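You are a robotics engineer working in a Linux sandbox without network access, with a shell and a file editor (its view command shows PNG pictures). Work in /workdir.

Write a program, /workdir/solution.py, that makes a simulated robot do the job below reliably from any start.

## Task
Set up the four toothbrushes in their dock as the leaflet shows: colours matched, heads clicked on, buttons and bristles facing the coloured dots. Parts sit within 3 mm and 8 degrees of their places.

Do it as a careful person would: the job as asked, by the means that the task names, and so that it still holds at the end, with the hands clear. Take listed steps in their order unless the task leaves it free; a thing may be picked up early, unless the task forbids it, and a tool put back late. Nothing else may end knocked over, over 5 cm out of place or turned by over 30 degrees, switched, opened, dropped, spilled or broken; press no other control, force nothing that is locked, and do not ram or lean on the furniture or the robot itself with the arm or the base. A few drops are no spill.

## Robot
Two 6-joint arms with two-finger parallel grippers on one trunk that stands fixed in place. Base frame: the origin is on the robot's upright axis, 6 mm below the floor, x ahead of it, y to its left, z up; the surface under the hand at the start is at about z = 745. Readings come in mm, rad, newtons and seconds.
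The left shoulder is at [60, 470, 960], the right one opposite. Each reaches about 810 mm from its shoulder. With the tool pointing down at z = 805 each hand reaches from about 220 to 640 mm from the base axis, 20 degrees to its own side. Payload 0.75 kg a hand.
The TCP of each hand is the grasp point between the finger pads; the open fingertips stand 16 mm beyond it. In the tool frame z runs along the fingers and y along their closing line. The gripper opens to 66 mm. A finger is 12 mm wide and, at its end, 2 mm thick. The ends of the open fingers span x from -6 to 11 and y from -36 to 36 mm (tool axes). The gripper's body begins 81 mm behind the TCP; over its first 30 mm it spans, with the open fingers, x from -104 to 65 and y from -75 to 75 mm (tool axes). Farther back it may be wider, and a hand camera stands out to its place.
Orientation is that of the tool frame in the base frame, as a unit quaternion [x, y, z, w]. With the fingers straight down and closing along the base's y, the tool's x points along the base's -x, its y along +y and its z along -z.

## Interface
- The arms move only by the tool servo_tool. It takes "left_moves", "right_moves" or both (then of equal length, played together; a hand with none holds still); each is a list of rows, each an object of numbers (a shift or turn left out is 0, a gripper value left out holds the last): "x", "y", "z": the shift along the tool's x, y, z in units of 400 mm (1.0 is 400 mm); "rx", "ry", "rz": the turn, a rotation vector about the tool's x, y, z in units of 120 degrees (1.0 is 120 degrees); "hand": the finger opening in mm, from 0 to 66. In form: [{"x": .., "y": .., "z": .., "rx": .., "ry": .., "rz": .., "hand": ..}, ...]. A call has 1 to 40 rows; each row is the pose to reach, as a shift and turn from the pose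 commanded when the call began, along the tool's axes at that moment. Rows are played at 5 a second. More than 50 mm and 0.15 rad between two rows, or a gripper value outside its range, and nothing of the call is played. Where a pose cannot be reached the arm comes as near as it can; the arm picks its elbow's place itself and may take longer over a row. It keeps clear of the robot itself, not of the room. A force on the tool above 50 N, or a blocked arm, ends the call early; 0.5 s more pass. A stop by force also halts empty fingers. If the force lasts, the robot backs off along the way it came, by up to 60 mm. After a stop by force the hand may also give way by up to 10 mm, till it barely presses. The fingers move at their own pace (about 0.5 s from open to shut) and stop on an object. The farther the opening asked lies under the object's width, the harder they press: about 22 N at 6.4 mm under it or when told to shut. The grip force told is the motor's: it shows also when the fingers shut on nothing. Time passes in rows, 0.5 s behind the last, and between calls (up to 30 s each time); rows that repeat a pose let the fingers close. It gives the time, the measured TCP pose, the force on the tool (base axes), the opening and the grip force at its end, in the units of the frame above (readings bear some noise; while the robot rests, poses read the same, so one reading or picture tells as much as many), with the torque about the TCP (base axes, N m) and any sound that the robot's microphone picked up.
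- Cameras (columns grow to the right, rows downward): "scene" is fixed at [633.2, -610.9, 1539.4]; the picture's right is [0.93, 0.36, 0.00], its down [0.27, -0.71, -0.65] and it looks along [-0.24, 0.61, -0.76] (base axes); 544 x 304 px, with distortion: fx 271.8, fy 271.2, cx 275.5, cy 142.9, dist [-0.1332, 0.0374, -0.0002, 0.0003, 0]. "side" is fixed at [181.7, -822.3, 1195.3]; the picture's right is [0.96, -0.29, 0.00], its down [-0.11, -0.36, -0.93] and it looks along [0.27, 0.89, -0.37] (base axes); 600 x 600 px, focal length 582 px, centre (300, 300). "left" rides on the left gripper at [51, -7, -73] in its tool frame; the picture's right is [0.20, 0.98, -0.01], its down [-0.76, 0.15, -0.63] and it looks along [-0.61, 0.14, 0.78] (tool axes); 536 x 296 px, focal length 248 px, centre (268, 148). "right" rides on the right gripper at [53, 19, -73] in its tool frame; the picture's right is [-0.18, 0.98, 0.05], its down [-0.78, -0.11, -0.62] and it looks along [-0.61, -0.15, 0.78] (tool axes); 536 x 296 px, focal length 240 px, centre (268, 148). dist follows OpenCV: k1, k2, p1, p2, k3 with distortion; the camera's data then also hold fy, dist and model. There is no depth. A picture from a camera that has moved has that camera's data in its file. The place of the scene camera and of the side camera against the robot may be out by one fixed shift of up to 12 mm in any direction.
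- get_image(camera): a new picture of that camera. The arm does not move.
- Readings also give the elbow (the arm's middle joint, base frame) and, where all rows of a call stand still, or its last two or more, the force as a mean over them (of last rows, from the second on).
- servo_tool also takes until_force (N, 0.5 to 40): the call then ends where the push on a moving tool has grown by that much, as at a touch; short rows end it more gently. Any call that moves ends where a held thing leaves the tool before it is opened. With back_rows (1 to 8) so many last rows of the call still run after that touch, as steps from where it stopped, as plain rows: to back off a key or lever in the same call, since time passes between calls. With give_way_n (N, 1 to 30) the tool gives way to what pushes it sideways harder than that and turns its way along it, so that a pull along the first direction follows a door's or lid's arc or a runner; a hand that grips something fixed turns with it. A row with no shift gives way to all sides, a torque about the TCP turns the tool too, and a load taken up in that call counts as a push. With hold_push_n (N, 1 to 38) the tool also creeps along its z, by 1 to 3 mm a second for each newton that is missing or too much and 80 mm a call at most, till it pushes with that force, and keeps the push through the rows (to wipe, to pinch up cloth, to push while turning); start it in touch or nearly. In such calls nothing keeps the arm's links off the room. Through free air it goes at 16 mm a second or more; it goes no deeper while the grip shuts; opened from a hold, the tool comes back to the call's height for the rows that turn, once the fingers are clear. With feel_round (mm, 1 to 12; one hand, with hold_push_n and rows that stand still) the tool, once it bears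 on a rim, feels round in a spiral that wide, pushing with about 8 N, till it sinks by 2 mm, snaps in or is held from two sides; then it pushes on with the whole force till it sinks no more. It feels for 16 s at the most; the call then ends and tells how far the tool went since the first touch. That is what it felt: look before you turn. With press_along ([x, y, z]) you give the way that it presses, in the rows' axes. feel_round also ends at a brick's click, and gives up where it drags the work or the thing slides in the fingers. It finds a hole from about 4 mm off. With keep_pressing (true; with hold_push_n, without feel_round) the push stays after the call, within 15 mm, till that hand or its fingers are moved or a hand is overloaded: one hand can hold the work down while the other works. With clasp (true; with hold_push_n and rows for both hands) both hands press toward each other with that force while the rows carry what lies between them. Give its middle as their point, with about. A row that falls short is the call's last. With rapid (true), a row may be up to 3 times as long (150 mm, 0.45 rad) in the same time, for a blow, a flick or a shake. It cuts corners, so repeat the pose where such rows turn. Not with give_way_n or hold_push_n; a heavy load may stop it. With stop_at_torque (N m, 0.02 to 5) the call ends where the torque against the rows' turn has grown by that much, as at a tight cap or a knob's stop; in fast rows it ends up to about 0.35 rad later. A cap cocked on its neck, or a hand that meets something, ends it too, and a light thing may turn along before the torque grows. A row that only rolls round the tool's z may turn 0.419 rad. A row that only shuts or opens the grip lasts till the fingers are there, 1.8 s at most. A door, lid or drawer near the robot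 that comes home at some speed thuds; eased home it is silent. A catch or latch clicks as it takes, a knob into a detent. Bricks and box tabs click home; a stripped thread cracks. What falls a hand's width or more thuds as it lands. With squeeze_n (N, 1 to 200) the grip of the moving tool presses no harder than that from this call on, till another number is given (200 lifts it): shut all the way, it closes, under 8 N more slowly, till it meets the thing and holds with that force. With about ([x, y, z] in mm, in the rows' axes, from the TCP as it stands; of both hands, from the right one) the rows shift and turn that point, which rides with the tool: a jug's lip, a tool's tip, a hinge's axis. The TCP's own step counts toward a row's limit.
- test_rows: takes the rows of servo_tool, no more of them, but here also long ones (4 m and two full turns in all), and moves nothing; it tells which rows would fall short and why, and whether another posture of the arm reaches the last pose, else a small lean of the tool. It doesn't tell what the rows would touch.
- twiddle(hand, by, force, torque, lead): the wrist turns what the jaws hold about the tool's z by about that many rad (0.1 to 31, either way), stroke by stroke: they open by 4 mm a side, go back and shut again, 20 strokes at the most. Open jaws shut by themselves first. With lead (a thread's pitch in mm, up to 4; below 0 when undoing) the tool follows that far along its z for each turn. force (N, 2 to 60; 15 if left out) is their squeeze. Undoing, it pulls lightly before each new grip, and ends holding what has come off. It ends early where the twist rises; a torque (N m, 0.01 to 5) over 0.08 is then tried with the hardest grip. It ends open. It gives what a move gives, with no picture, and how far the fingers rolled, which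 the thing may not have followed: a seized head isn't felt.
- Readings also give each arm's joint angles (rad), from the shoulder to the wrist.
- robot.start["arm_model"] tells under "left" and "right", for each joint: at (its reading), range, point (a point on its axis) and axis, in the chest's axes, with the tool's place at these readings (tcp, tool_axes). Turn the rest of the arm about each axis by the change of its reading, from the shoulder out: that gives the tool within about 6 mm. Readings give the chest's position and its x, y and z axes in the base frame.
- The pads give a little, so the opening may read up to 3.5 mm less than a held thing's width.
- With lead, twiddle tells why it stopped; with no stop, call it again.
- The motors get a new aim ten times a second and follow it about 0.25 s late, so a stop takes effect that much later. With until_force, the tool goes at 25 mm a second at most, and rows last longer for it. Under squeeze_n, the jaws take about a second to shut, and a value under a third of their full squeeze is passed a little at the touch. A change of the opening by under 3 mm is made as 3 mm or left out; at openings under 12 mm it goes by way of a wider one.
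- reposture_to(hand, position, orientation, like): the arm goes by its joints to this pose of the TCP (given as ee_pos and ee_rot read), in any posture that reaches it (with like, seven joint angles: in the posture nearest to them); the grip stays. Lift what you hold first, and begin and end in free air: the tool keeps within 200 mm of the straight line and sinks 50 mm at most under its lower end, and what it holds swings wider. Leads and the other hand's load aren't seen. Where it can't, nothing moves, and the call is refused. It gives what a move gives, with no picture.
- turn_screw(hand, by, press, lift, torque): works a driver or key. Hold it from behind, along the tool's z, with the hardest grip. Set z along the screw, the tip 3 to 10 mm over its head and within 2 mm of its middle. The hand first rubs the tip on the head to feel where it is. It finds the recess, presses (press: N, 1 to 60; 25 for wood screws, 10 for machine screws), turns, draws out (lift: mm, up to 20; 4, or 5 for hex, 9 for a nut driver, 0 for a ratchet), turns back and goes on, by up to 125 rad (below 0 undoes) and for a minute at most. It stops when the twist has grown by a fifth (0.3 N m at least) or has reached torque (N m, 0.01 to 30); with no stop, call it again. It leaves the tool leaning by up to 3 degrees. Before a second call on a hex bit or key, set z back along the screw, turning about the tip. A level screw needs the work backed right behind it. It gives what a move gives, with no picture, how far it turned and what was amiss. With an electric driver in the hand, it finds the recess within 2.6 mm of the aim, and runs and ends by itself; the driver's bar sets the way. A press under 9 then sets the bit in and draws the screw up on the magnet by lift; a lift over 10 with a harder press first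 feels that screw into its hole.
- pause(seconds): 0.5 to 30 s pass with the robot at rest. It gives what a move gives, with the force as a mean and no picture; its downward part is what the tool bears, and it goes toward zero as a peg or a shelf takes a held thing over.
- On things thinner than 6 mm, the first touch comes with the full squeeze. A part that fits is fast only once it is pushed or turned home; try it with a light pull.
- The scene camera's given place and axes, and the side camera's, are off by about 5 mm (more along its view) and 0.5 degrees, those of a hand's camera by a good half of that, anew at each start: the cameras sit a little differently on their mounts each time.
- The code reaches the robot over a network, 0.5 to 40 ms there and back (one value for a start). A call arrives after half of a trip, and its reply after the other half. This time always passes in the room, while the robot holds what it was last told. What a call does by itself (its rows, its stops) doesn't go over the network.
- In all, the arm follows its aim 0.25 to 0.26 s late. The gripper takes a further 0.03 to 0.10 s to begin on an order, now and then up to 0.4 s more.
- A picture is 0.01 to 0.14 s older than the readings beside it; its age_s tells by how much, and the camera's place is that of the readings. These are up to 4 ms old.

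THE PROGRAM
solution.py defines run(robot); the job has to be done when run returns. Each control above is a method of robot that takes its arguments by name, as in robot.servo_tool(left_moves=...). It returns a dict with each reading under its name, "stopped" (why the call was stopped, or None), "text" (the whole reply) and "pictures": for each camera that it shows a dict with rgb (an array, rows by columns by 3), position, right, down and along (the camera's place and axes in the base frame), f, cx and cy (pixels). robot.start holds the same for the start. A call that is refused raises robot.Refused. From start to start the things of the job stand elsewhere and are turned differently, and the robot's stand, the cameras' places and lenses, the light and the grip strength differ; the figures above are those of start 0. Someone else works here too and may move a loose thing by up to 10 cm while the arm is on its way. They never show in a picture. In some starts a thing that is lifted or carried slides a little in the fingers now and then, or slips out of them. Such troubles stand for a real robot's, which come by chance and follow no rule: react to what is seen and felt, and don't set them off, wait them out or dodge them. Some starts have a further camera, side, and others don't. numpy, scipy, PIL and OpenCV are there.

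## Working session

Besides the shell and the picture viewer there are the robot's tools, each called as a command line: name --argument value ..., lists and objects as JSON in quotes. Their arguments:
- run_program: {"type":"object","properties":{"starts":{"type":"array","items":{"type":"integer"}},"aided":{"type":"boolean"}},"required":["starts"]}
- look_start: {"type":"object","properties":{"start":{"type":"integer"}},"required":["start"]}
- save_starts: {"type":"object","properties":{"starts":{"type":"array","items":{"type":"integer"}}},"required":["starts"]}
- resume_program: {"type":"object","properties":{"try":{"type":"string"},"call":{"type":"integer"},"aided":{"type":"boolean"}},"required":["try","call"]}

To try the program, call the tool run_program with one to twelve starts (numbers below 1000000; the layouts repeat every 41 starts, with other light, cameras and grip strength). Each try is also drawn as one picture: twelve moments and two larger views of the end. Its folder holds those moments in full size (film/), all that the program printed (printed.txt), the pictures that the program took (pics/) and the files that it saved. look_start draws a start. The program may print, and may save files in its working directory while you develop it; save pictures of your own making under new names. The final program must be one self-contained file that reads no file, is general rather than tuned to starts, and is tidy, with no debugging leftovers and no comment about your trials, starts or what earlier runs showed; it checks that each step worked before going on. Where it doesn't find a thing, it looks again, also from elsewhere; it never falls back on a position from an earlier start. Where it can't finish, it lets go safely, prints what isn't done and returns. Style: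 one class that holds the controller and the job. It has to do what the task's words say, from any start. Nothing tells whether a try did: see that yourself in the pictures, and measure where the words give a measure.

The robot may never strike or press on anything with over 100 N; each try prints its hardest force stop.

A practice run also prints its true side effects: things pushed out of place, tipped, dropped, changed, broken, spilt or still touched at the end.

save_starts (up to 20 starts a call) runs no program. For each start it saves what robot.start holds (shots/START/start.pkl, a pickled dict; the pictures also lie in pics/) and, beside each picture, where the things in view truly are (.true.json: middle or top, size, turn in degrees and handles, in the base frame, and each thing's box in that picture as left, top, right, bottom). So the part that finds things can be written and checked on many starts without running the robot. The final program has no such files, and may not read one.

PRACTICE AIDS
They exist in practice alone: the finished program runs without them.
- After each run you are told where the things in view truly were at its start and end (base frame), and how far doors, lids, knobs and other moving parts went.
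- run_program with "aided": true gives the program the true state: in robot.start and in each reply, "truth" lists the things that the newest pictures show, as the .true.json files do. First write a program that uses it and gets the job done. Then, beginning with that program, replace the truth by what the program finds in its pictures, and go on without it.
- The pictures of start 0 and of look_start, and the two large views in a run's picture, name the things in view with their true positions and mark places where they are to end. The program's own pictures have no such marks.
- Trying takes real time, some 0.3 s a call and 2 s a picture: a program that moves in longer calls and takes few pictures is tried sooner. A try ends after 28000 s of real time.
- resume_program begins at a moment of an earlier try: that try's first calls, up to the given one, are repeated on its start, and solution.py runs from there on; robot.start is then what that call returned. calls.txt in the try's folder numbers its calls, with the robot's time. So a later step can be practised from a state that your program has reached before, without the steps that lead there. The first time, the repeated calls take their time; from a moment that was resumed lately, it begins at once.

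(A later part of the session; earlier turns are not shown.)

```bash
cd /workdir && cat src/p1.py src/p1b.py 2>/dev/null | head -700
```

```text
"""Sets up four toothbrushes in their dock: first the handles, then the marker rings, then the heads.

The hand cameras follow the outlines of the parts. One Kalman filter holds the errors of both arms, the
height of the table, the size of the set and the pose of every part. Poses are 4 x 4 matrices in the base
frame, moved up so that the table top is at z = 0. A part's z is its axis and its front faces along its -y.
"""
from contextlib import suppress
from itertools import permutations, product
from types import SimpleNamespace

import cv2
import numpy as np
from numpy.linalg import inv, norm
from scipy.sparse.csgraph import dijkstra
from scipy.spatial import ConvexHull
from scipy.spatial.transform import Rotation

DEG = np.pi / 180

# The arms.
SIDE = {"left": -1.0, "right": 1.0}
OTHER = {"left": "right", "right": "left"}
SHOULDER = {"left": (60.0, 470.0, 960.0), "right": (60.0, -470.0, 960.0)}
UPPER_ARM, UPPER_ARM_BEND, FOREARM, HAND_LENGTH = 305.853, 0.19595, 300.0, 199.7
JOINT_LOW = np.array([-2.0, -1.5, 0.4, -2.3, 0.2, -2.97])
JOINT_HIGH = np.array([2.0, 1.21, 2.95, 2.3, 2.15, 2.97])
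STIFFNESS = np.array([43.0, 230.0, 430.0, 80.0, 85.0, 10.0]) * 1000  # N mm / rad

# The filter's state: per arm its joint zeros, base and camera mount; the table; the size; six numbers a thing.
ARM_DOUBT = np.r_[np.array([0.8, 0.6, 0.6, 2.6, 1.5, 2.8]) * DEG, 4, 4, 4, 0.4 * DEG, 0.4 * DEG, 0,
                  3, 3, 3.5, 0.3 * DEG, 0.3 * DEG, 0.3 * DEG]
ARM_SLOT = {"left": 0, "right": 18}
TABLE, SIZE, FIRST_THING = 36, 37, 38

# Colours, as logarithms of red / green and blue / green against white.
PINK, BLUE, GREEN, PURPLE, WHITE, WOOD, DARK, PLAIN = range(8)
COLOUR_NAMES = ("pink", "blue", "green", "purple")
HUES = np.array([[0.34, 0.14], [-0.41, 0.43], [-0.51, -0.44], [0.27, 0.55]])
BRISTLE_HUE = np.array([-0.38, 0.19])

# The parts at size 1. A profile lists (radius, height, colour of the stretch up to the next point).
DOCK_HALF, DOCK_TOP, PITCH = np.array([138.0, 40.0]), 30.0, 66.0
HOLE_Y, HOLE_RADIUS, HOLE_FLOOR, DOT_Y, DOT_RADIUS = 8.0, 14.2, 11.0, -24.0, 8.0
RING_SEAT, HEAD_SEAT, SHAFT_TOP = 124.0, 133.0, 154.0
PANEL_HALF, PANEL_Y, PANEL_Z, BUTTON_Z, BUTTON_RADIUS = 5.4, -14.3, (41.0, 97.0), 85.0, 4.2
BRUSH_Z, HOLDER_TOP, PEG_TOP = 68.3, 8.5, 24.5
PROFILES = {
    "handle": np.array([(0, 0, PINK), (12, 0, PINK), (13.5, 2, PINK), (13.5, 100, PINK), (12.9, 114, PINK),
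                        (9.5, 124, PINK), (5.5, 124, WHITE), (5.5, 131.8, WHITE), (4.4, 133, WHITE),
                        (2, 133, PLAIN), (2, 152.8, PLAIN), (1.2, 154, PLAIN), (0, 154, PLAIN)]),
    "ring": np.array([(6.6, 0, PINK), (8.6, 0, PINK), (9.2, 0.6, PINK), (9.2, 8.1, PINK), (8.6, 8.7, PINK),
                      (6.6, 8.7, PINK), (6.05, 8, PINK), (6.05, 0.7, PINK), (6.6, 0, PINK)]),
    "head": np.array([(0, 0, WHITE), (6.3, 0, WHITE), (7.12, 1, WHITE), (7.12, 10, WHITE), (7.02, 23, WHITE),
                      (4.05, 41, WHITE), (3.4, 64, WHITE), (0, 64, WHITE)]),
    "brush": np.array([(0, -4, WHITE), (5, -4, WHITE), (6.65, -2, WHITE), (6.65, 2.2, WHITE), (6.05, 2.2, BLUE),
                       (6.05, 10.5, BLUE), (4.9, 11.9, BLUE), (3, 11.9, WHITE), (0, 11.9, WHITE)]),
}
RADIUS = {kind: profile[:, 0].max() for kind, profile in PROFILES.items()}
HEIGHT = {"dock": DOCK_TOP, "handle": SHAFT_TOP, "ring": 8.7, "head": 75.0}
EXTENT = {"dock": 146.0, "handle": 80.0, "ring": 12.0, "head": 41.0}


def shift(x=0.0, y=0.0, z=0.0):
    offset = np.stack(np.broadcast_arrays(x, y, z), -1)
    pose = np.tile(np.eye(4), offset.shape[:-1] + (1, 1))
    pose[..., :3, 3] = offset
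    return pose


def turn(axis, angle):
    i, j = {"x": (1, 2), "y": (2, 0), "z": (0, 1)}[axis]
    pose = np.tile(np.eye(4), np.shape(angle) + (1, 1))
    pose[..., i, i] = pose[..., j, j] = np.cos(angle)
    pose[..., j, i] = np.sin(angle)
    pose[..., i, j] = -np.sin(angle)
    return pose


def twist(six):
    """The pose that a shift and a rotation vector describe."""
    six = np.array(six, float)
    pose = shift(six[..., 0], six[..., 1], six[..., 2])
    pose[..., :3, :3] = Rotation.from_rotvec(six[..., 3:]).as_matrix()
    return pose


def untwist(pose):
    return np.concatenate([pose[..., :3, 3], Rotation.from_matrix(pose[..., :3, :3]).as_rotvec()], -1)


def carry(pose, points):
    return np.asarray(points) @ np.swapaxes(pose[..., :3, :3], -1, -2) + pose[..., None, :3, 3]


def yaw_of(pose):
    return np.arctan2(pose[1, 0] - pose[0, 1], pose[0, 0] + pose[1, 1])


def lean_of(pose):
    return np.arccos(np.clip(pose[2, 2], -1, 1))


def hanging(heading, lean):
    """A tool that points down, with its camera looking toward the heading and its fingers leaning that way."""
    return turn("z", heading) @ turn("y", np.pi - lean)


def links(hand, q):
    """The frames of the six joints and of the tool, seen from the shoulder."""
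    side = SIDE[hand]
    frames = [turn("z", side * q[..., 0])]
    for step in (turn("y", q[..., 1] + UPPER_ARM_BEND), shift(z=UPPER_ARM) @ turn("y", q[..., 2] - UPPER_ARM_BEND),
                 shift(z=FOREARM) @ turn("z", side * q[..., 3]), turn("y", q[..., 4]),
                 turn("z", side * q[..., 5]), shift(z=HAND_LENGTH)):
        frames.append(frames[-1] @ step)
    return frames


def solve_arm(hand, pose):
    """The joint angles for tool poses seen from the shoulder; out of reach, they are outside the joints' range."""
    side = SIDE[hand]
    x, y, z = np.moveaxis(pose[..., :3, 3] - HAND_LENGTH * pose[..., :3, 2], -1, 0)
    waist = np.arctan2(y, x)
    elbow = np.arccos(np.clip((x * x + y * y + z * z - UPPER_ARM ** 2 - FOREARM ** 2)
                              / (2 * UPPER_ARM * FOREARM), -1, 1))
    upper = np.arctan2(np.hypot(x, y), z) - np.arctan2(FOREARM * np.sin(elbow), UPPER_ARM + FOREARM * np.cos(elbow))
    wrist = turn("y", -upper - elbow) @ turn("z", -waist) @ pose
    return np.stack([side * waist, upper - UPPER_ARM_BEND, elbow + UPPER_ARM_BEND,
                     side * np.arctan2(wrist[..., 1, 2], wrist[..., 0, 2]), np.arccos(np.clip(wrist[..., 2, 2], -1, 1)),
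                     side * np.arctan2(wrist[..., 2, 1], -wrist[..., 2, 0])], -1)


def joint_room(q):
    """How far the joints are from their limits. The arm gets unsteady well before its elbow is stretched."""
    return np.minimum((q - JOINT_LOW) * (1, 1, 0.5, 1, 1, 1), JOINT_HIGH - q).min(-1)


def solid(corners):
    """A convex body: its corners and its faces as rows (outward normal, offset)."""
    corners = np.array(list(corners), float)
    return SimpleNamespace(corners=corners, faces=np.unique(ConvexHull(corners).equations.round(5), axis=0))


def fingers(opening):
    return [solid((x, side * (opening / 2 + y), z) for back, z in ((0, 16), (68, -52), (68, -81))
                  for x in (-1.7 - 0.357 * back, 8.1 + 0.205 * back) for y in (0.1 * back, 2.35 + 0.427 * back))
            for side in (-1, 1)]


# Rail, back plate, camera, bracket and wrist, in the tool frame.
HAND_BODY = [solid(product(*box)) for box in (
    ((-26, 23), (-70, 70), (-110, -81)), ((-34, 31), (-70, 70), (-120, -107)), ((20, 66), (-18, 30), (-100, -79)),
    ((-108, -25), (-28, 28), (-150, -90)), ((-38, 38), (-42, 42), (-225, -110)))]
PLATFORM = solid(product((-200, 180), (-640, 640), (0, 833)))
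BRUSH_FRAME = shift(z=BRUSH_Z) @ turn("x", np.pi / 2)


def edge_rows(points, along, outward, colour):
    """Outline samples as rows: point, direction of the edge, direction away from the colour, colour."""
    return np.hstack([points, np.broadcast_to(along, points.shape), np.broadcast_to(outward, points.shape),
                      np.full((len(points), 1), colour)])


def carry_rows(pose, rows):
    return np.hstack([carry(pose, rows[:, :3]), rows[:, 3:6] @ pose[:3, :3].T, rows[:, 6:9] @ pose[:3, :3].T,
                      rows[:, 9:]])


def line_rows(start, end, outward, colour, count):
    along = np.subtract(end, start)
    return edge_rows(start + np.outer((np.arange(count) + 1) / (count + 1), along), along, outward, colour)


def spokes(count):
    angle = np.arange(count) * 2 * np.pi / count
    return np.stack([np.cos(angle), np.sin(angle), 0 * angle], 1)


def circle_rows(pose, radius, colour, count=20):
    out = spokes(count)
    return carry_rows(pose, edge_rows(radius * out, np.cross([0, 0, 1], out), out, colour))


def turned_rows(profile, eye):
    """The silhouette and the colour borders of a turned shape."""
    up, rows = np.array([0, 0, 1.0]), []
    steps = np.diff(profile[:, :2], axis=0)
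    lengths = norm(steps, axis=1)
    steps = steps / lengths[:, None]
    for i, ((radius, height, colour), (dr, dz), length) in enumerate(zip(profile, steps, lengths)):
        if length > 3 and dz > 0:
            cosine = (radius + dr / dz * (eye[2] - height)) / max(np.hypot(*eye[:2]), 1e-6)
            for side in (-1, 1) if abs(cosine) < 1 else ():
                out = turn("z", np.arctan2(eye[1], eye[0]) + side * np.arccos(cosine))[:3, 0]
                start = radius * out + height * up
                rows.append(line_rows(start, start + length * (dr * out + dz * up), dz * out - dr * up, colour,
                                      int(2 + length / 2.5)))
        if radius > 0:
            out = spokes(int(12 + 3 * radius))
            points = radius * out + height * up
            before, after = (((eye - points) * (b * out - a * up)).sum(1) > 0 for a, b in (steps[i - 1], steps[i]))
            former = profile[:-1][i - 1, 2]
            convex = steps[i - 1, 0] * dz > steps[i - 1, 1] * dr
            for keep, (a, b), shade in ((before & np.where(after, former != colour, convex), steps[i - 1], former),
                                        (after & ~before & convex, -steps[i], colour)):
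                rows.append(edge_rows(points, np.cross(up, out), a * out + b * up, shade)[keep])
    return np.vstack(rows)


def outline(thing, eye):
    """The edges of a thing that face the eye, in the thing's own frame."""
    if thing.kind == "fingers":
        y = thing.opening / 2
        one = np.vstack([line_rows((-2.06, y + 0.1, 15), (-12.41, y + 3, -14), (-1, -1, 0), DARK, 20),
                         line_rows((-1.7, y, 16), (8.1, y, 16), (0, -1, 1), DARK, 8),
                         line_rows((8.51, y + 3.2, 14), (13.23, y + 13.03, -9), (1, 1, 1), DARK, 20)])
        return np.vstack([one, carry_rows(np.diag([1.0, -1, 1, 1]), one)])
    if thing.kind == "dock":
        (x, y), rows = DOCK_HALF, []
        for side in (-1, 1):
            rows += [line_rows((-x, side * y, DOCK_TOP), (x, side * y, DOCK_TOP), (0, side, 0), WHITE, 40),
                     line_rows((side * x, -y, DOCK_TOP), (side * x, y, DOCK_TOP), (side, 0, 0), WHITE, 12)]
        for place, colour in enumerate(thing.order):
            x = (place - 1.5) * PITCH
            rows += [circle_rows(shift(x, HOLE_Y, DOCK_TOP), HOLE_RADIUS, PLAIN, 24),
                     circle_rows(shift(x, DOT_Y, DOCK_TOP), DOT_RADIUS, colour, 16)]
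        return np.vstack(rows)
    rows = [turned_rows(PROFILES[thing.kind], eye)]
    if thing.kind == "head":
        rows.append(carry_rows(BRUSH_FRAME, turned_rows(PROFILES["brush"], carry(inv(BRUSH_FRAME), [eye])[0])))
    else:
        rows[0][rows[0][:, 9] == PINK, 9] = thing.colour
    if thing.kind == "handle":
        _, y, z = rows[0][:, :3].T
        rows[0] = rows[0][(y > 0.55 * PANEL_Y) | (z < PANEL_Z[0] - 12) | (z > PANEL_Z[1] + 4)]
        if eye[1] < PANEL_Y - 0.3 * norm(eye - (0, 0, BUTTON_Z)):
            rows.append(circle_rows(shift(0, PANEL_Y, BUTTON_Z) @ turn("x", np.pi / 2), BUTTON_RADIUS, PLAIN))
        for x in (-PANEL_HALF, PANEL_HALF):
            flank_seen = (eye[0] - x) * x > 0
            y = -np.sqrt(RADIUS["handle"] ** 2 - x * x) if flank_seen else PANEL_Y
            if (eye[:2] - (x, y)) @ (x, y) > 0.4 * np.hypot(x, y) * norm(eye[:2] - (x, y)):
                rows.append(line_rows((x, y, PANEL_Z[0]), (x, y, PANEL_Z[1]), (x, -y * flank_seen, 0), WHITE, 16))
    return np.vstack(rows)


def within(kind, points, grow):
    """Which points, given in a thing's frame, lie inside it once it has grown by so much."""
    x, y, z = np.moveaxis(points, -1, 0)
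    if kind == "dock":
        return (abs(x) < DOCK_HALF[0] + grow) & (abs(y) < DOCK_HALF[1] + grow) & (z < DOCK_TOP + grow)
    radii, heights = PROFILES[kind][:, :2].T
    radius = np.hypot(x, y)
    inside = (z > heights.min() - grow) & (z < heights.max() + grow)
    if kind == "ring":
        return inside & (radius < radii.max() + grow) & (radius > radii.min() - grow)
    inside &= radius < np.interp(z - grow, heights[1:-1], radii[1:-1]) + grow
    if kind == "head":
        inside |= within("brush", carry(inv(BRUSH_FRAME), points), grow)
    if kind == "handle":
        inside |= (abs(x) < PANEL_HALF + grow) & (y > PANEL_Y - grow) & (y < 0) & (z > PANEL_Z[0]) & (z < PANEL_Z[1])
    return inside


def crosses(body, eye, points, grow):
    """Which of the lines from the eye to the points pass through a convex body."""
    start = body.faces[:, :3] @ eye + body.faces[:, 3] - grow
    slope = (points - eye) @ body.faces[:, :3].T + 1e-9
    cut = -start / slope
    return np.where(slope < 0, cut, 0).max(1, initial=0) < np.where(slope > 0, cut, 1).min(1, initial=1)


def project(view, points):
    """Pixels of points that are given in the camera's frame."""
    return points[..., :2] / np.maximum(points[..., 2:], 1.0) * view.focal + view.centre


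def pixel_rays(view, pixels):
    return np.c_[(pixels - view.centre) / view.focal, np.ones(len(pixels))]


def in_frame(view, pixels, border=3):
    return ((pixels > border) & (pixels < np.array(view.rgb.shape[1::-1]) - 1 - border)).all(-1)


def lookup(image, pixels, *layer):
    column = np.clip(pixels[..., 0] + 0.5, 0, image.shape[1] - 1).astype(int)
    row = np.clip(pixels[..., 1] + 0.5, 0, image.shape[0] - 1).astype(int)
    return image[(row, column) + layer]


def chroma(rgb):
    level = np.log(np.asarray(rgb, np.float32) + 6)
    return level[..., ::2] - level[..., 1:2]


def colour_layers(rgb, palette):
    """How much each pixel looks like each colour, from 0 to 255. In the shade, the table's colour tints things."""
    hue = 1.55 * cv2.GaussianBlur(chroma(rgb), (0, 0), 0.7) - 0.55 * cv2.GaussianBlur(chroma(rgb), (0, 0), 3)
    layers = np.zeros(rgb.shape[:2] + (PLAIN + 1,), np.float32)
    bristles = palette[WHITE] + BRISTLE_HUE * norm(palette[:WHITE] - palette[WHITE]) / norm(HUES)
    for colour, middle in [*enumerate(palette), (BLUE, bristles)]:
        for tint in {WOOD: (0, 0.4), WHITE: (0, 0.3)}.get(colour, (0, 0.3, 0.6)):
            away = hue - np.float32(middle + tint * (palette[WOOD] - palette[WHITE]))
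            layers[..., colour] = np.maximum(layers[..., colour], (away[..., 0] ** 2 + away[..., 1] ** 2 + 0.004) ** -2)
    layers /= layers.sum(2, keepdims=True)
    brightness = cv2.GaussianBlur(rgb, (0, 0), 0.7).max(2)
    layers[..., DARK] = np.clip(2.2 - 3 * (brightness / np.percentile(brightness, 75)), 0, 1)
    layers[..., WHITE] *= 1 - layers[..., DARK]
    return (255 * layers).astype(np.uint8)


def find_edges(view, pixels, normals, reach):
    """How far along each normal the nearest strong edge lies, and whether there is one."""
    steps = np.arange(-reach - 1, reach + 1.01, 0.5)
    spots = (pixels[:, None] + normals[:, None] * steps[:, None]).astype(np.float32)
    light = cv2.remap(view.light, spots[..., 0], spots[..., 1], cv2.INTER_CUBIC, borderMode=cv2.BORDER_REPLICATE)
    level = np.maximum(light.mean(1, keepdims=True), 0) + 0.02
    slope = norm((light[:, 2:] - light[:, :-2]) / level, axis=2)
    before, middle, after = slope[:, :-2], slope[:, 1:-1], slope[:, 2:]
    merit = middle * (middle >= before) * (middle >= after) / (1 + (steps[2:-2] / reach) ** 2)
    best = np.arange(len(pixels)), merit.argmax(1)
    between = 0.25 * (before[best] - after[best]) / np.minimum((before - 2 * middle + after)[best], -1e-6)
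    return steps[2:-2][best[1]] + np.clip(between, -0.25, 0.25), merit[best] > 0.06


def find_dot_rows(view, camera, known_order):
    """Rows of four dots that are spaced as on the dock, and are in the known order or else have holes beside them."""
    smooth = cv2.GaussianBlur(view.rgb, (0, 0), 0.7)
    ground = cv2.morphologyEx(smooth, cv2.MORPH_CLOSE, cv2.getStructuringElement(cv2.MORPH_ELLIPSE, (19, 19)))
    hue = chroma(smooth)
    contrast = norm(hue - chroma(ground), axis=2)
    _, _, stats, middles = cv2.connectedComponentsWithStats((contrast > 0.14).astype(np.uint8))
    dots = []
    for (_, _, width, height, area), pixel in zip(stats[1:], middles[1:]):
        if 5 < area < 400 and area > 0.5 * width * height:
            around = lookup(hue, pixel + spokes(12)[:, :2] * (width / 2 + 2, height / 2 + 2))
            white, own = np.median(around, axis=0), lookup(hue, pixel)
            match = HUES @ (own - white) / norm(HUES, axis=1)
            ray = camera[:3, :3] @ pixel_rays(view, pixel[None])[0]
            if match.max() > max(0.15, 0.9 * norm(own - white)) and np.median(norm(around - white, axis=1)) < 0.1:
                dots.append(SimpleNamespace(pixel=pixel, white=white, hue=own - white,
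                                            place=camera[:2, 3] + ray[:2] * (DOCK_TOP - camera[2, 3]) / ray[2]))
    rows = []
    for first, last in permutations(dots, 2):
        step = (last.place - first.place) / 3
        if not 0.75 * PITCH < norm(step) < 1.3 * PITCH:
            continue
        row = [min(dots, key=lambda dot: norm(dot.place - first.place - i * step)) for i in range(4)]
        angles = np.array([np.arctan2(dot.hue[1], dot.hue[0]) for dot in row])
        order = np.array([PINK, PURPLE, BLUE, GREEN])[np.argsort(np.argsort((angles + 1) % (2 * np.pi)))]
        if any(norm(dot.place - first.place - i * step) > 6
               or dot.hue @ HUES[order[i]] < 0.9 * norm(dot.hue) * norm(HUES[order[i]]) for i, dot in enumerate(row)):
            continue
        pose = shift(*(first.place + last.place) / 2) @ turn("z", np.arctan2(step[1], step[0])) @ shift(y=-DOT_Y)
        spots = list(product(np.arange(-3, 4) * norm(step) / 2, (HOLE_Y - 7, HOLE_Y, HOLE_Y + 7), [DOCK_TOP]))
        level = lookup(smooth, project(view, carry(inv(camera) @ pose, spots))).max(1).reshape(7, 3)
        holes = np.median(level[::2], axis=0) < 0.9 * np.median(level[1::2])
        if (order == known_order if known_order else holes).all():
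            rows.append(SimpleNamespace(view=view, dots=dict(zip(order.tolist(), row)), pose=pose))
    return rows


NUDGES = twist(np.vstack([np.zeros(6), 1e-5 * np.eye(6)]))
EDGE_NOISE, EDGE_SWELL = 0.5, 0.15  # pixels: the error of one sample, and one that a whole outline shares


def spread_about(point, millimetres, degrees):
    """The covariance of a pose that may shift, and turn about a point, by so much."""
    lever = np.eye(6)
    lever[:3, 3:] = np.cross(np.eye(3), point)
    return lever @ np.diag(np.r_[np.ones(3) * millimetres, np.full(3, DEG) * degrees] ** 2) @ lever.T


def standing(millimetres, degrees, height=0.0):
    """The covariance of an upright thing's pose."""
    return np.diag(np.square([millimetres, millimetres, height, 0, 0, degrees * DEG]))


def own_fingers(view):
    """The fingers in a hand camera's picture, as a thing to be measured."""
    return SimpleNamespace(kind="fingers", parent=None, opening=view.opening)


def skin(thing):
    """Samples of a part's surface: points, outward normals that are as long as each sample's area, and colours."""
    rows = []
    for kind, frame in [(thing.kind, np.eye(4))] + [("brush", BRUSH_FRAME)] * (thing.kind == "head"):
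        for start, end in zip(PROFILES[kind], PROFILES[kind][1:]):
            dr, dz, _ = end - start
            count = int(np.ceil((np.hypot(dr, dz) - 1.9) / 12))
            for radius, height, _ in np.linspace(start, end, 2 * count + 1)[1::2] if start[2] != PLAIN else ():
                area = (dz * spokes(6) - (0, 0, dr)) * radius / count * (3 if kind == "brush" else 1)
                rows.append(carry_rows(frame, edge_rows(radius * spokes(6) + (0, 0, height), 0, area,
                                                        thing.colour if start[2] == PINK else start[2])))
    rows = np.vstack(rows)
    return rows[:, :3], rows[:, 6:9], rows[:, 9].astype(int)


# The share of an outline that lies on edges of the picture when a thing's pose is right.
FAIR_FIT = {"dock": 0.85, "handle": 0.85, "ring": 0.66, "head": 0.7}

# The middle of each part's coloured piece.
COLOUR_MIDDLE = {"handle": (0, 0, 60), "ring": (0, 0, 4.35), "head": (0, -7, BRUSH_Z)}
```

```bash
cd /workdir && cat src/p1c.py src/p2.py
```

```text
# Handling: how wide the fingers open for a part, how high they take it and how deep it goes into its seat.
OPENING = {"handle": 46.0, "ring": 30.0, "head": 29.0}
TIP_HEIGHT = {"handle": 85.0, "ring": 1.6, "head": 17.5}
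DEPTH = {"handle": DOCK_TOP - HOLE_FLOOR, "ring": SHAFT_TOP - RING_SEAT, "head": SHAFT_TOP - HEAD_SEAT}
SPIN = {"handle": 4.0, "ring": 0.0, "head": 12.0}  # degrees that a carried part may turn in the fingers

GRASP_LEANS = np.array([-57, -45, -20, -10, 0, 10, 20, 30, 38, 45, 52, 57, 66, 75]) * DEG
FALLEN_LEANS = np.array([-120, -105, -90, -75, 90, 105, 120]) * DEG
MOST_TRIES, MOST_SNAGS, MOST_SEARCHES = 12, 5, 5

# The flats of the shut fingers: the tool's lean and roll (degrees) that make each face down, and a point on it.
FINGER_FLATS = [(0, 0, (3.2, 0, 16)), (78, 0, (10.2, 0, 6)), (67, 90, (2.4, -6.6, 6)), (67, -90, (2.4, 6.6, 6))]

# The joints trail their command by weight and by friction (rad): a fixed share, and one per 400 mm of reach.
SAG = np.array([[0, 0, -5, 0, -2, 0], [0, -25.5, 0, 0, 0, 0]]) / 1000
FRICTION = np.array([[2.4, 10, 7, 3, 3, 3.5], [0, 10.3, 0, 0, 0, 0]]) / 1000
LEARNING = np.array([0.3, 0.45, 0.25, 0.2, 0.2, 0.2])
ROW_UNITS = {"x": 400, "y": 400, "z": 400, "rx": 120 * DEG, "ry": 120 * DEG, "rz": 120 * DEG}

# Tool poses of the right hand (x, y, z, heading and lean); the left hand mirrors them.
PARKED = (290, -470, 345, 0, 0)
SURVEY = [(330, -200, 320, 50, 0), (250, -170, 320, 0, 0), (440, -160, 320, 0, 0), (450, -200, 320, -80, -5),
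          (280, -450, 300, 5, 10), (330, -400, 260, 60, 25), (450, -520, 320, 85, -5), (510, -330, 320, 140, -10),
          (490, -250, 300, 95, 0), (420, -70, 320, 70, 15)]
CAMERA_AT, CAMERA_AIM = np.array([52.0, 5.0, -73.0]), np.array([-0.63, -0.03, 0.78])

# For keeping clear of them, things are made of beads: rows of (x, y, z, radius).
BEADS = {
    "dock": np.array(list(product(np.linspace(-124, 124, 14), (-26, -9, 9, 26), [14], [18]))),
    "handle": np.array([(0, 0, z, 14.3) for z in range(10, 111, 10)] + [(0, 0, 117, 11), (0, 0, 128, 6)]
                       + [(0, 0, z, 2.5) for z in range(136, 153, 4)]),
    "ring": np.c_[4.4 * spokes(6) + (0, 0, 4.35), np.full(6, 5.0)],
    "head": np.array([(0, 0, z, 0.3 + np.interp(z, (23, 41, 64), (7, 4, 3.4))) for z in range(6, 61, 6)]
                     + [(0, -1, BRUSH_Z, 6.7), (0, -6.5, BRUSH_Z, 6.5)]),
    "board": np.array([*product(np.linspace(-88, 88, 14), (-16, 0, 16), [-3], [12]),
                       *product(np.linspace(-76, 76, 12), (-5, 5), [12], [13])]),
    "hand": np.array([(0, 0, -5, 42), (0, 0, -45, 62), (0, 0, -98, 85), (-75, 0, -110, 52), (0, 0, -180, 58)]),
    "stand": np.array(list(product((30, 90, 146), range(-600, 601, 30), [799], [40]))
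                      + [(60, y, z, radius) for y in (-470, 470) for z, radius in ((870, 90), (960, 70))]),
}


def carry_beads(pose, beads):
    points = carry(pose, beads[:, :3])
    return np.concatenate([points, np.broadcast_to(beads[:, 3:], points.shape[:-1] + (1,))], -1)


def bead_gaps(first, second):
    """For each set of beads in first, the gap to the nearest of the second."""
    squares = (first[..., :3] ** 2).sum(-1)[..., None] + (second[:, :3] ** 2).sum(1) - 2 * first[..., :3] @ second[:, :3].T
    return (np.sqrt(abs(squares)) - first[..., 3:] - second[:, 3]).min((1, 2), initial=99)


def body_gaps(poses, bodies, beads):
    """For each pose of some convex bodies, the gap to the nearest bead."""
    local = carry(inv(poses), beads[:, :3])
    gaps = np.full(local.shape[:2], 99.0)
    for body in bodies:
        middle = body.corners.mean(0)
        near = ((local - middle) ** 2).sum(2) < (norm(body.corners - middle, axis=1).max() + 45 + beads[:, 3]) ** 2
        gaps[near] = np.minimum(gaps[near], (local[near] @ body.faces[:, :3].T + body.faces[:, 3]).max(1))
    return (gaps - beads[:, 3] * (gaps < 99)).min(1, initial=99)


def lowest(poses, bodies):
    return (poses[..., 2, :3] @ np.vstack([body.corners for body in bodies]).T).min(-1) + poses[..., 2, 3]


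def mirrored(hand, x, y, z, heading, lean):
    return shift(x, y * SIDE[hand], z) @ hanging(heading * SIDE[hand] * DEG, lean * DEG)


def outward(pose):
    """The level way from the nearer shoulder to a pose."""
    return min(((pose[:3, 3] - SHOULDER[hand]) * (1, 1, 0) for hand in SIDE), key=norm)


def ease(count):
    return (1 - np.cos(np.linspace(0, np.pi, count + 1)[1:, None])) / 2

class Setback(Exception):
    """A step didn't work out."""


class ToothbrushJob:
    def __init__(self, robot):
        self.robot = robot
        self.reading = robot.start
        self.things = []
        self.dock = self.add_thing("dock")
        self.dock.order = []
        self.handles = [self.add_thing("handle", colour) for colour in range(4)]
        self.rings = [self.add_thing("ring", colour) for colour in range(4)]
        self.heads = [self.add_thing("head", BLUE) for _ in range(4)]
        spare = np.zeros(6 * len(self.things))
        self.state = np.r_[0 * ARM_DOUBT, 0 * ARM_DOUBT, 742.0, 1.0, spare]
        self.doubt = np.diag(np.r_[ARM_DOUBT, ARM_DOUBT, 8.0, 0.06, spare] ** 2)
        self.palette = {}
        self.scenery = self.board = np.zeros((0, 4))
        self.spots = np.zeros((0, 3))
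        self.command = {}
        self.trim = {hand: np.zeros((2, 6)) for hand in SIDE}
        self.reaching = dict.fromkeys(SIDE, False)
        self.snap_heard = False
        self.album = []  # the latest pictures, taken since a part was last touched
        self.surveys = 0
        self.random = np.random.default_rng(0)

    def add_thing(self, kind, colour=None):
        first = FIRST_THING + 6 * len(self.things)
        name = f"{COLOUR_NAMES[colour]} {kind}" if kind in ("handle", "ring") else kind
        self.things.append(SimpleNamespace(slot=slice(first, first + 6), kind=kind, colour=colour, name=name,
                                           parent=None, rest=None, aim=None, brought_to=None, clicked=False,
                                           pushed=False, checked=False, misses=0, searches=0, tries=0, snags=0))
        return self.things[-1]

    # ---- What is known: poses as functions of the filter's state (or of a batch of states) ----

    @property
    def size(self):
        return self.state[SIZE]

    def read_pose(self, hand):
        return twist([*self.reading[hand + "_ee_pos"], *Rotation.from_quat(self.reading[hand + "_ee_rot"]).as_rotvec()])

    def joints(self, hand):
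        """The joint readings, refined by the finer reading of the tool's place."""
        q = np.delete(self.reading[hand + "_joint angles"], 2)
        places = links(hand, q + np.vstack([np.zeros(6), 1e-5 * np.eye(6)]))[-1][:, :3, 3] + SHOULDER[hand]
        rates = (places[1:] - places[0]) / 1e-5
        return q + rates @ np.linalg.solve(rates.T @ rates + 1e4 * np.eye(3), self.reading[hand + "_ee_pos"] - places[0])

    def opening(self, hand):
        return self.reading[hand + "_gripper_width"]

    def shoulder(self, hand, state):
        x, y, z = SHOULDER[hand]
        return shift(x, y, z - state[..., TABLE]) @ twist(state[..., ARM_SLOT[hand] + 6:ARM_SLOT[hand] + 12])

    def tool(self, hand, q=None, state=None):
        """Where the tool truly is when the joints read q."""
        state = self.state if state is None else state
        q = self.joints(hand) if q is None else q
        return self.shoulder(hand, state) @ links(hand, q + state[..., ARM_SLOT[hand]:ARM_SLOT[hand] + 6])[-1]

    def joints_for(self, hand, pose):
        """What the joints must read for the tool to be truly at a pose."""
        zeros = self.state[ARM_SLOT[hand]:ARM_SLOT[hand] + 6]
        return solve_arm(hand, inv(self.shoulder(hand, self.state)) @ pose) - zeros

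    def camera(self, view, state=None):
        state = self.state if state is None else state
        error = twist(state[..., ARM_SLOT[view.hand] + 12:ARM_SLOT[view.hand] + 18])
        return self.tool(view.hand, view.q, state) @ view.mount @ error

    def pose(self, thing, state=None):
        """A thing's pose; it rides on its parent, which is a hand, another thing or nothing."""
        state = self.state if state is None else state
        if thing is None:
            return np.eye(4)
        if isinstance(thing, str):
            return self.tool(thing, state=state)
        return self.pose(thing.parent, state) @ thing.rest @ twist(state[..., thing.slot])

    def assume(self, thing, parent, rest, doubt):
        """Starts a thing's estimate afresh."""
        thing.parent, thing.rest = parent, rest
        self.state[thing.slot] = 0
        self.doubt[thing.slot] = self.doubt[:, thing.slot] = 0
        self.doubt[thing.slot, thing.slot] = doubt

    def known(self):
        return [thing for thing in self.things if thing.rest is not None]

    def turn_doubt(self, thing):
        """How many degrees a part may be turned about its axis from where it is thought to be."""
        return np.sqrt(abs(self.doubt[thing.slot, thing.slot][5, 5])) / DEG

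    def fallen(self, thing):
        return lean_of(self.pose(thing)) > 0.4

    def forget(self, thing):
        for other in self.things:
            if other.parent is thing:
                self.forget(other)
        thing.parent, thing.rest, thing.pushed = None, None, False

    def nudged_states(self):
        """The state, followed by copies with one number each raised by 1e-5."""
        return self.state + np.vstack([0 * self.state, 1e-5 * np.eye(len(self.state))])

    def absorb(self, sight):
        """Updates the filter with a measurement in information form."""
        pull = sight.pull - sight.weight @ sight.rates @ (self.state - sight.state)
        link = self.doubt @ sight.rates.T
        gain = link @ inv(np.eye(len(pull)) + sight.weight @ sight.rates @ link)
        self.state = self.state + gain @ pull
        self.doubt = self.doubt - gain @ sight.weight @ link.T
        self.doubt = (self.doubt + self.doubt.T) / 2

    # ---- Following things in pictures ----

    def snap(self, hand):
        picture = self.robot.get_image(camera=hand)["pictures"][hand]
        place = np.eye(4)
        place[:3] = np.transpose([picture[key] for key in ("right", "down", "along", "position")])
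        q, rgb = self.joints(hand), np.ascontiguousarray(picture["rgb"], np.uint8)
        mount = inv(shift(*SHOULDER[hand]) @ links(hand, q)[-1]) @ twist(untwist(place))
        return SimpleNamespace(hand=hand, q=q, mount=mount, opening=self.opening(hand), rgb=rgb,
                               other_q=self.joints(OTHER[hand]), other_opening=self.opening(OTHER[hand]),
                               light=(rgb / np.float32(255)) ** 2.2, focal=picture["f"],
                               centre=np.array([picture["cx"], picture["cy"]]) - 0.5,
                               layers=colour_layers(rgb, self.palette[hand]) if hand in self.palette else None)

    def hidden_by_things(self, eye, points, own=None):
        table = (0, 0, self.state[TABLE])
        hidden = crosses(PLATFORM, eye + table, points + table, 10)
        for thing in self.known():
            local = carry(inv(self.pose(thing)), np.vstack([eye, points])) / self.size
            rays = local[0] - local[1:]
            rays /= norm(rays, axis=1, keepdims=True)
            to_middle = (0, 0, HEIGHT[thing.kind] / 2) - local[1:]
            nearest = (to_middle * rays).sum(1)
            half = np.sqrt(np.maximum(EXTENT[thing.kind] ** 2 - (to_middle ** 2).sum(1) + nearest ** 2, 0))
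            near = (half > 0) & (nearest + half > 0)
            if near.any():
                start, end = np.maximum(nearest - half, 0)[near, None], (nearest + half)[near, None]
                steps = start + (end - start) * np.linspace(0, 1, 40) ** (2 if thing is own else 1.3)
                spots = local[1:][near, None] + steps[..., None] * rays[near, None]
                hidden[near] |= within(thing.kind, spots, -0.5 if thing is own else 1.0).any(1)
        return hidden

    def hidden_by_hand(self, hand, q, opening, eye, points, grow, whole=False):
        local = carry(inv(self.tool(hand, q)), np.vstack([eye, points]))
        return np.any([crosses(body, local[0], local[1:], grow) for body in fingers(opening) + HAND_BODY * whole], 0)

    def hidden_by_hands(self, view, points):
        eye = self.camera(view)[:3, 3]
        return (self.hidden_by_hand(view.hand, view.q, view.opening, eye, points, 0.8)
                | self.hidden_by_hand(OTHER[view.hand], view.other_q, view.other_opening, eye, points, 2.5, True))

    def seen_outline(self, view, thing, relative):
        """The part of a thing's outline that a picture should show if it has this pose in the camera's frame."""
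        rows = outline(thing, inv(relative)[:3, 3])
        points = carry(relative, rows[:, :3])
        rows = rows[in_frame(view, project(view, points)) & (points[:, 2] > 25)]
        if thing.kind == "fingers" or not len(rows):
            return rows
        points = carry(self.pose(thing), self.size * np.vstack([inv(relative)[:3, 3], rows[:, :3]]))
        hidden = self.hidden_by_things(points[0], points[1:], thing)
        hidden |= self.hidden_by_hands(view, carry(self.camera(view), self.size * carry(relative, rows[:, :3])))
        return rows[~hidden]

    @staticmethod
    def draw_rows(view, rows, relative):
        """Pixels, outward normals and the pixels' rates of change with the thing's pose."""
        pixels = project(view, carry(relative @ NUDGES, rows[:, :3]))
        along, outward = (project(view, carry(relative, rows[:, :3] + 1e-3 * rows[:, i:i + 3])) - pixels[0]
                          for i in (3, 6))
        normals = along[:, ::-1] * (1, -1) / (norm(along, axis=1, keepdims=True) + 1e-12)
        normals *= np.where((normals * outward).sum(1, keepdims=True) < 0, -1, 1)
        return pixels[0], normals, np.moveaxis(pixels[1:] - pixels[0], 0, -1) / 1e-5

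    def search(self, view, rows, relative, doubt):
        """The change of pose, within the doubt, that best puts the right colours inside the outline."""
        rows = rows[rows[:, 9] != PLAIN]
        rows = rows[::1 + len(rows) // 110]
        if len(rows) < 8:
            return np.zeros(6)
        pixels, normals, rates = self.draw_rows(view, rows, relative)
        colours = rows[:, 9].astype(int)
        root = np.linalg.cholesky(doubt)
        _, spread, ways = np.linalg.svd(np.einsum("ni,nij->nj", normals, rates) @ root / np.sqrt(len(rows)), False)
        best, span = np.zeros(6), np.full(6, 3.2)
        while (span * spread).max() > 1.5:
            step = 1.0
            while np.prod(2 * np.round(span * spread / step) + 1) > 4000:
                step *= 1.15
            counts = np.round(span * spread / step).astype(int)
            axes = [np.linspace(-1, 1, 2 * n + 1) * s * (n > 0) for n, s in zip(counts, span)]
            tries = best + np.stack(np.meshgrid(*axes), -1).reshape(-1, 6)
            moved = pixels + np.tensordot(tries @ ways @ root.T, rates, (1, 2))
            inner, outer = (lookup(view.layers, moved + side * (0.5 + step) * normals, colours).mean(1) / 255
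                            for side in (-1, 1))
            best = tries[np.argmax(inner - outer - 0.006 * (tries ** 2).sum(1))]
            span = span / np.maximum(counts, 1.2)
        return root @ ways.T @ best

    def measure(self, view, thing, slack=0.0):
        """Fits a thing's outline to a picture. Gives None where too little of it is in view."""
        states = self.nudged_states()
        if thing.kind == "fingers":
            relatives = inv(self.camera(view, states)) @ self.tool(view.hand, view.q, states)
        else:
            relatives = inv(self.camera(view, states)) @ self.pose(thing, states)
            relatives[:, :3, 3] /= states[:, SIZE, None]
        relative = relatives[0]
        rows = self.seen_outline(view, thing, relative)
        if len(rows) < 20:
            return None
        state_rates = untwist(inv(relative) @ relatives[1:]).T / 1e-5
        middle = rows[:, :3].mean(0)
        ray = inv(relative)[:3, 3] - middle
        floor = spread_about(middle, 0.05 + 0.0008 * norm(ray), 0.1 if thing.kind == "dock" else (0.4, 0.4, 1.2))
        floor[:3, :3] += np.outer(ray, ray) * (0.001 + 0.0006 * norm(ray) / rows[:, :3].std(0).max()) ** 2
        floor[:3, :3] += np.outer(ray, ray) * (0.05 if thing.parent == view.hand else 0) ** 2
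        doubt = state_rates @ self.doubt @ state_rates.T + floor + slack
        starts = [np.zeros(6), self.search(view, rows, relative, doubt)]
        sights = [self.fit_edges(view, thing, relative, doubt, start) for start in starts[:1 + starts[1].any()]]
        sight = max(filter(None, sights), key=lambda sight: sight.fit + 0.2 * sight.contrast, default=None)
        if sight:
            if thing.kind == "handle" and not sight.front_seen:
                floor[5, 5] += 1
            soften = inv(np.eye(6) + sight.weight @ floor)
            sight.weight, sight.pull = soften @ sight.weight, soften @ sight.pull
            sight.rates, sight.state = state_rates, self.state.copy()
        return sight

    def fit_edges(self, view, thing, relative, doubt, change):
        """Refines a change of pose till the outline lies on the picture's edges, and judges the match."""
        swell = 0.0
        for i, reach in enumerate((3.5, 2.5, 2, 1.5, 1.5)):
            if i in (0, 3):
                rows = self.seen_outline(view, thing, relative @ twist(change))
                if len(rows) < 20:
                    return None
            pixels, normals, rates = self.draw_rows(view, rows, relative @ twist(change))
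            rates = np.einsum("ni,nij->nj", normals, rates)
            gaps, found = find_edges(view, pixels, normals, reach)
            wanted, gaps = gaps + rates @ change, gaps - swell
            for _ in range(3):
                trust = found / (1 + (4 * gaps / reach) ** 2) / EDGE_NOISE ** 2
                share = trust / (trust.sum() + EDGE_SWELL ** -2)
                weighted = (rates - share @ rates).T * trust
                weight, pull = weighted @ rates, weighted @ wanted
                change = np.linalg.solve(weight + inv(doubt), pull)
                swell = share @ (wanted - rates @ change)
                gaps = wanted - rates @ change - swell
        coloured = rows[:, 9] < (WHITE if (rows[:, 9] < WHITE).sum() > 8 else PLAIN)
        inner, outer = (lookup(view.layers, pixels + side * normals, rows[:, 9].astype(int))[coloured].sum()
                        / (255 * max(coloured.sum(), 1)) for side in (-1.2, 2.5))
        matched, eye = found & (abs(gaps) < 0.6), inv(relative)[:3, 3] - (0, 0, BUTTON_Z)
        on_panel = (abs(rows[:, :3] - (0, PANEL_Y, np.mean(PANEL_Z))) < (6, 3, 30)).all(1)
        fit, large = matched.mean(), len(rows) > 35 and np.ptp(pixels, axis=0).max() > 35
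        return SimpleNamespace(weight=weight, pull=pull, change=change, edge_rates=rates, fit=fit, contrast=inner - outer,
                               merit=(fit - 0.3) * (min(inner, 0.6) - outer), gone=fit < 0.6 and inner - outer < 0.05,
                               front_seen=matched[on_panel].sum() > 24 and -eye[1] > 0.52 * norm(eye),
                               pixels=pixels, gaps=gaps, found=found, rows=rows, normals=normals, relative=relative @ twist(change),  # DEV
                               good=bool(fit > 0.5 and inner - outer > 0.15 or large and fit > 0.7))

    # ---- Finding things ----

    def learn_colours(self, views, rows):
        """Takes each camera's colours from the dock's dots and from the table."""
        for hand in SIDE:
            own = [row.dots for row in rows if row.view.hand == hand]
            white = np.median([dot.white for dots in own for dot in dots.values()], axis=0)
            hues = [max((dots[colour].hue for dots in own), key=norm) for colour in range(4)]
            wood = np.median([chroma(view.rgb[:150:4, 180:360:4]) for view in views if view.hand == hand], (0, 1, 2))
            self.palette[hand] = np.vstack([white + hues, white, wood])
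        for view in views:
            view.layers = colour_layers(view.rgb, self.palette[view.hand])
        self.dock.order = list(rows[0].dots)

    def find_dock(self, views):
        """Finds the dock by its dots, and learns the errors of both arms from it."""
        rows = [row for view in views for row in find_dot_rows(view, self.camera(view), self.dock.order)]
        groups = [[row for row in rows if norm(row.pose[:2, 3] - seed.pose[:2, 3]) < 60 and list(row.dots) == list(seed.dots)]
                  for seed in rows]
        rows = max(groups, key=len, default=[])
        if not self.palette and {row.view.hand for row in rows} == set(SIDE):
            self.learn_colours(views, rows)
        if not (self.palette and rows):
            return
        self.assume(self.dock, None, rows[0].pose, standing(60, 20))
        start = self.state.copy(), self.doubt.copy()

        def restart(sights):
            self.state, self.doubt = start[0].copy(), start[1].copy()
            for sight in sights:
                self.absorb(sight)

        def good_sights(thing):
            for view in views:
                sight = self.measure(view, thing or own_fingers(view))
                if sight and sight.good:
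                    yield sight

        for _ in range(3):
            restart([self.measure_dots(row) for row in rows])
        for thing in (None, self.dock):
            for sight in good_sights(thing):
                self.absorb(sight)
        restart([*good_sights(None), *good_sights(self.dock)])

    def measure_dots(self, row):
        states = self.nudged_states()
        dots = states[:, SIZE, None, None] * [((place - 1.5) * PITCH, DOT_Y, DOCK_TOP) for place in range(4)]
        pixels = project(row.view, carry(inv(self.camera(row.view, states)) @ self.pose(self.dock, states), dots))
        pixels = pixels.reshape(-1, 8)
        seen = np.ravel([row.dots[colour].pixel for colour in self.dock.order])
        return SimpleNamespace(rates=(pixels[1:] - pixels[0]).T / 1e-5, weight=np.eye(8) / 4,
                               pull=(seen - pixels[0]) / 4, state=self.state.copy())
```

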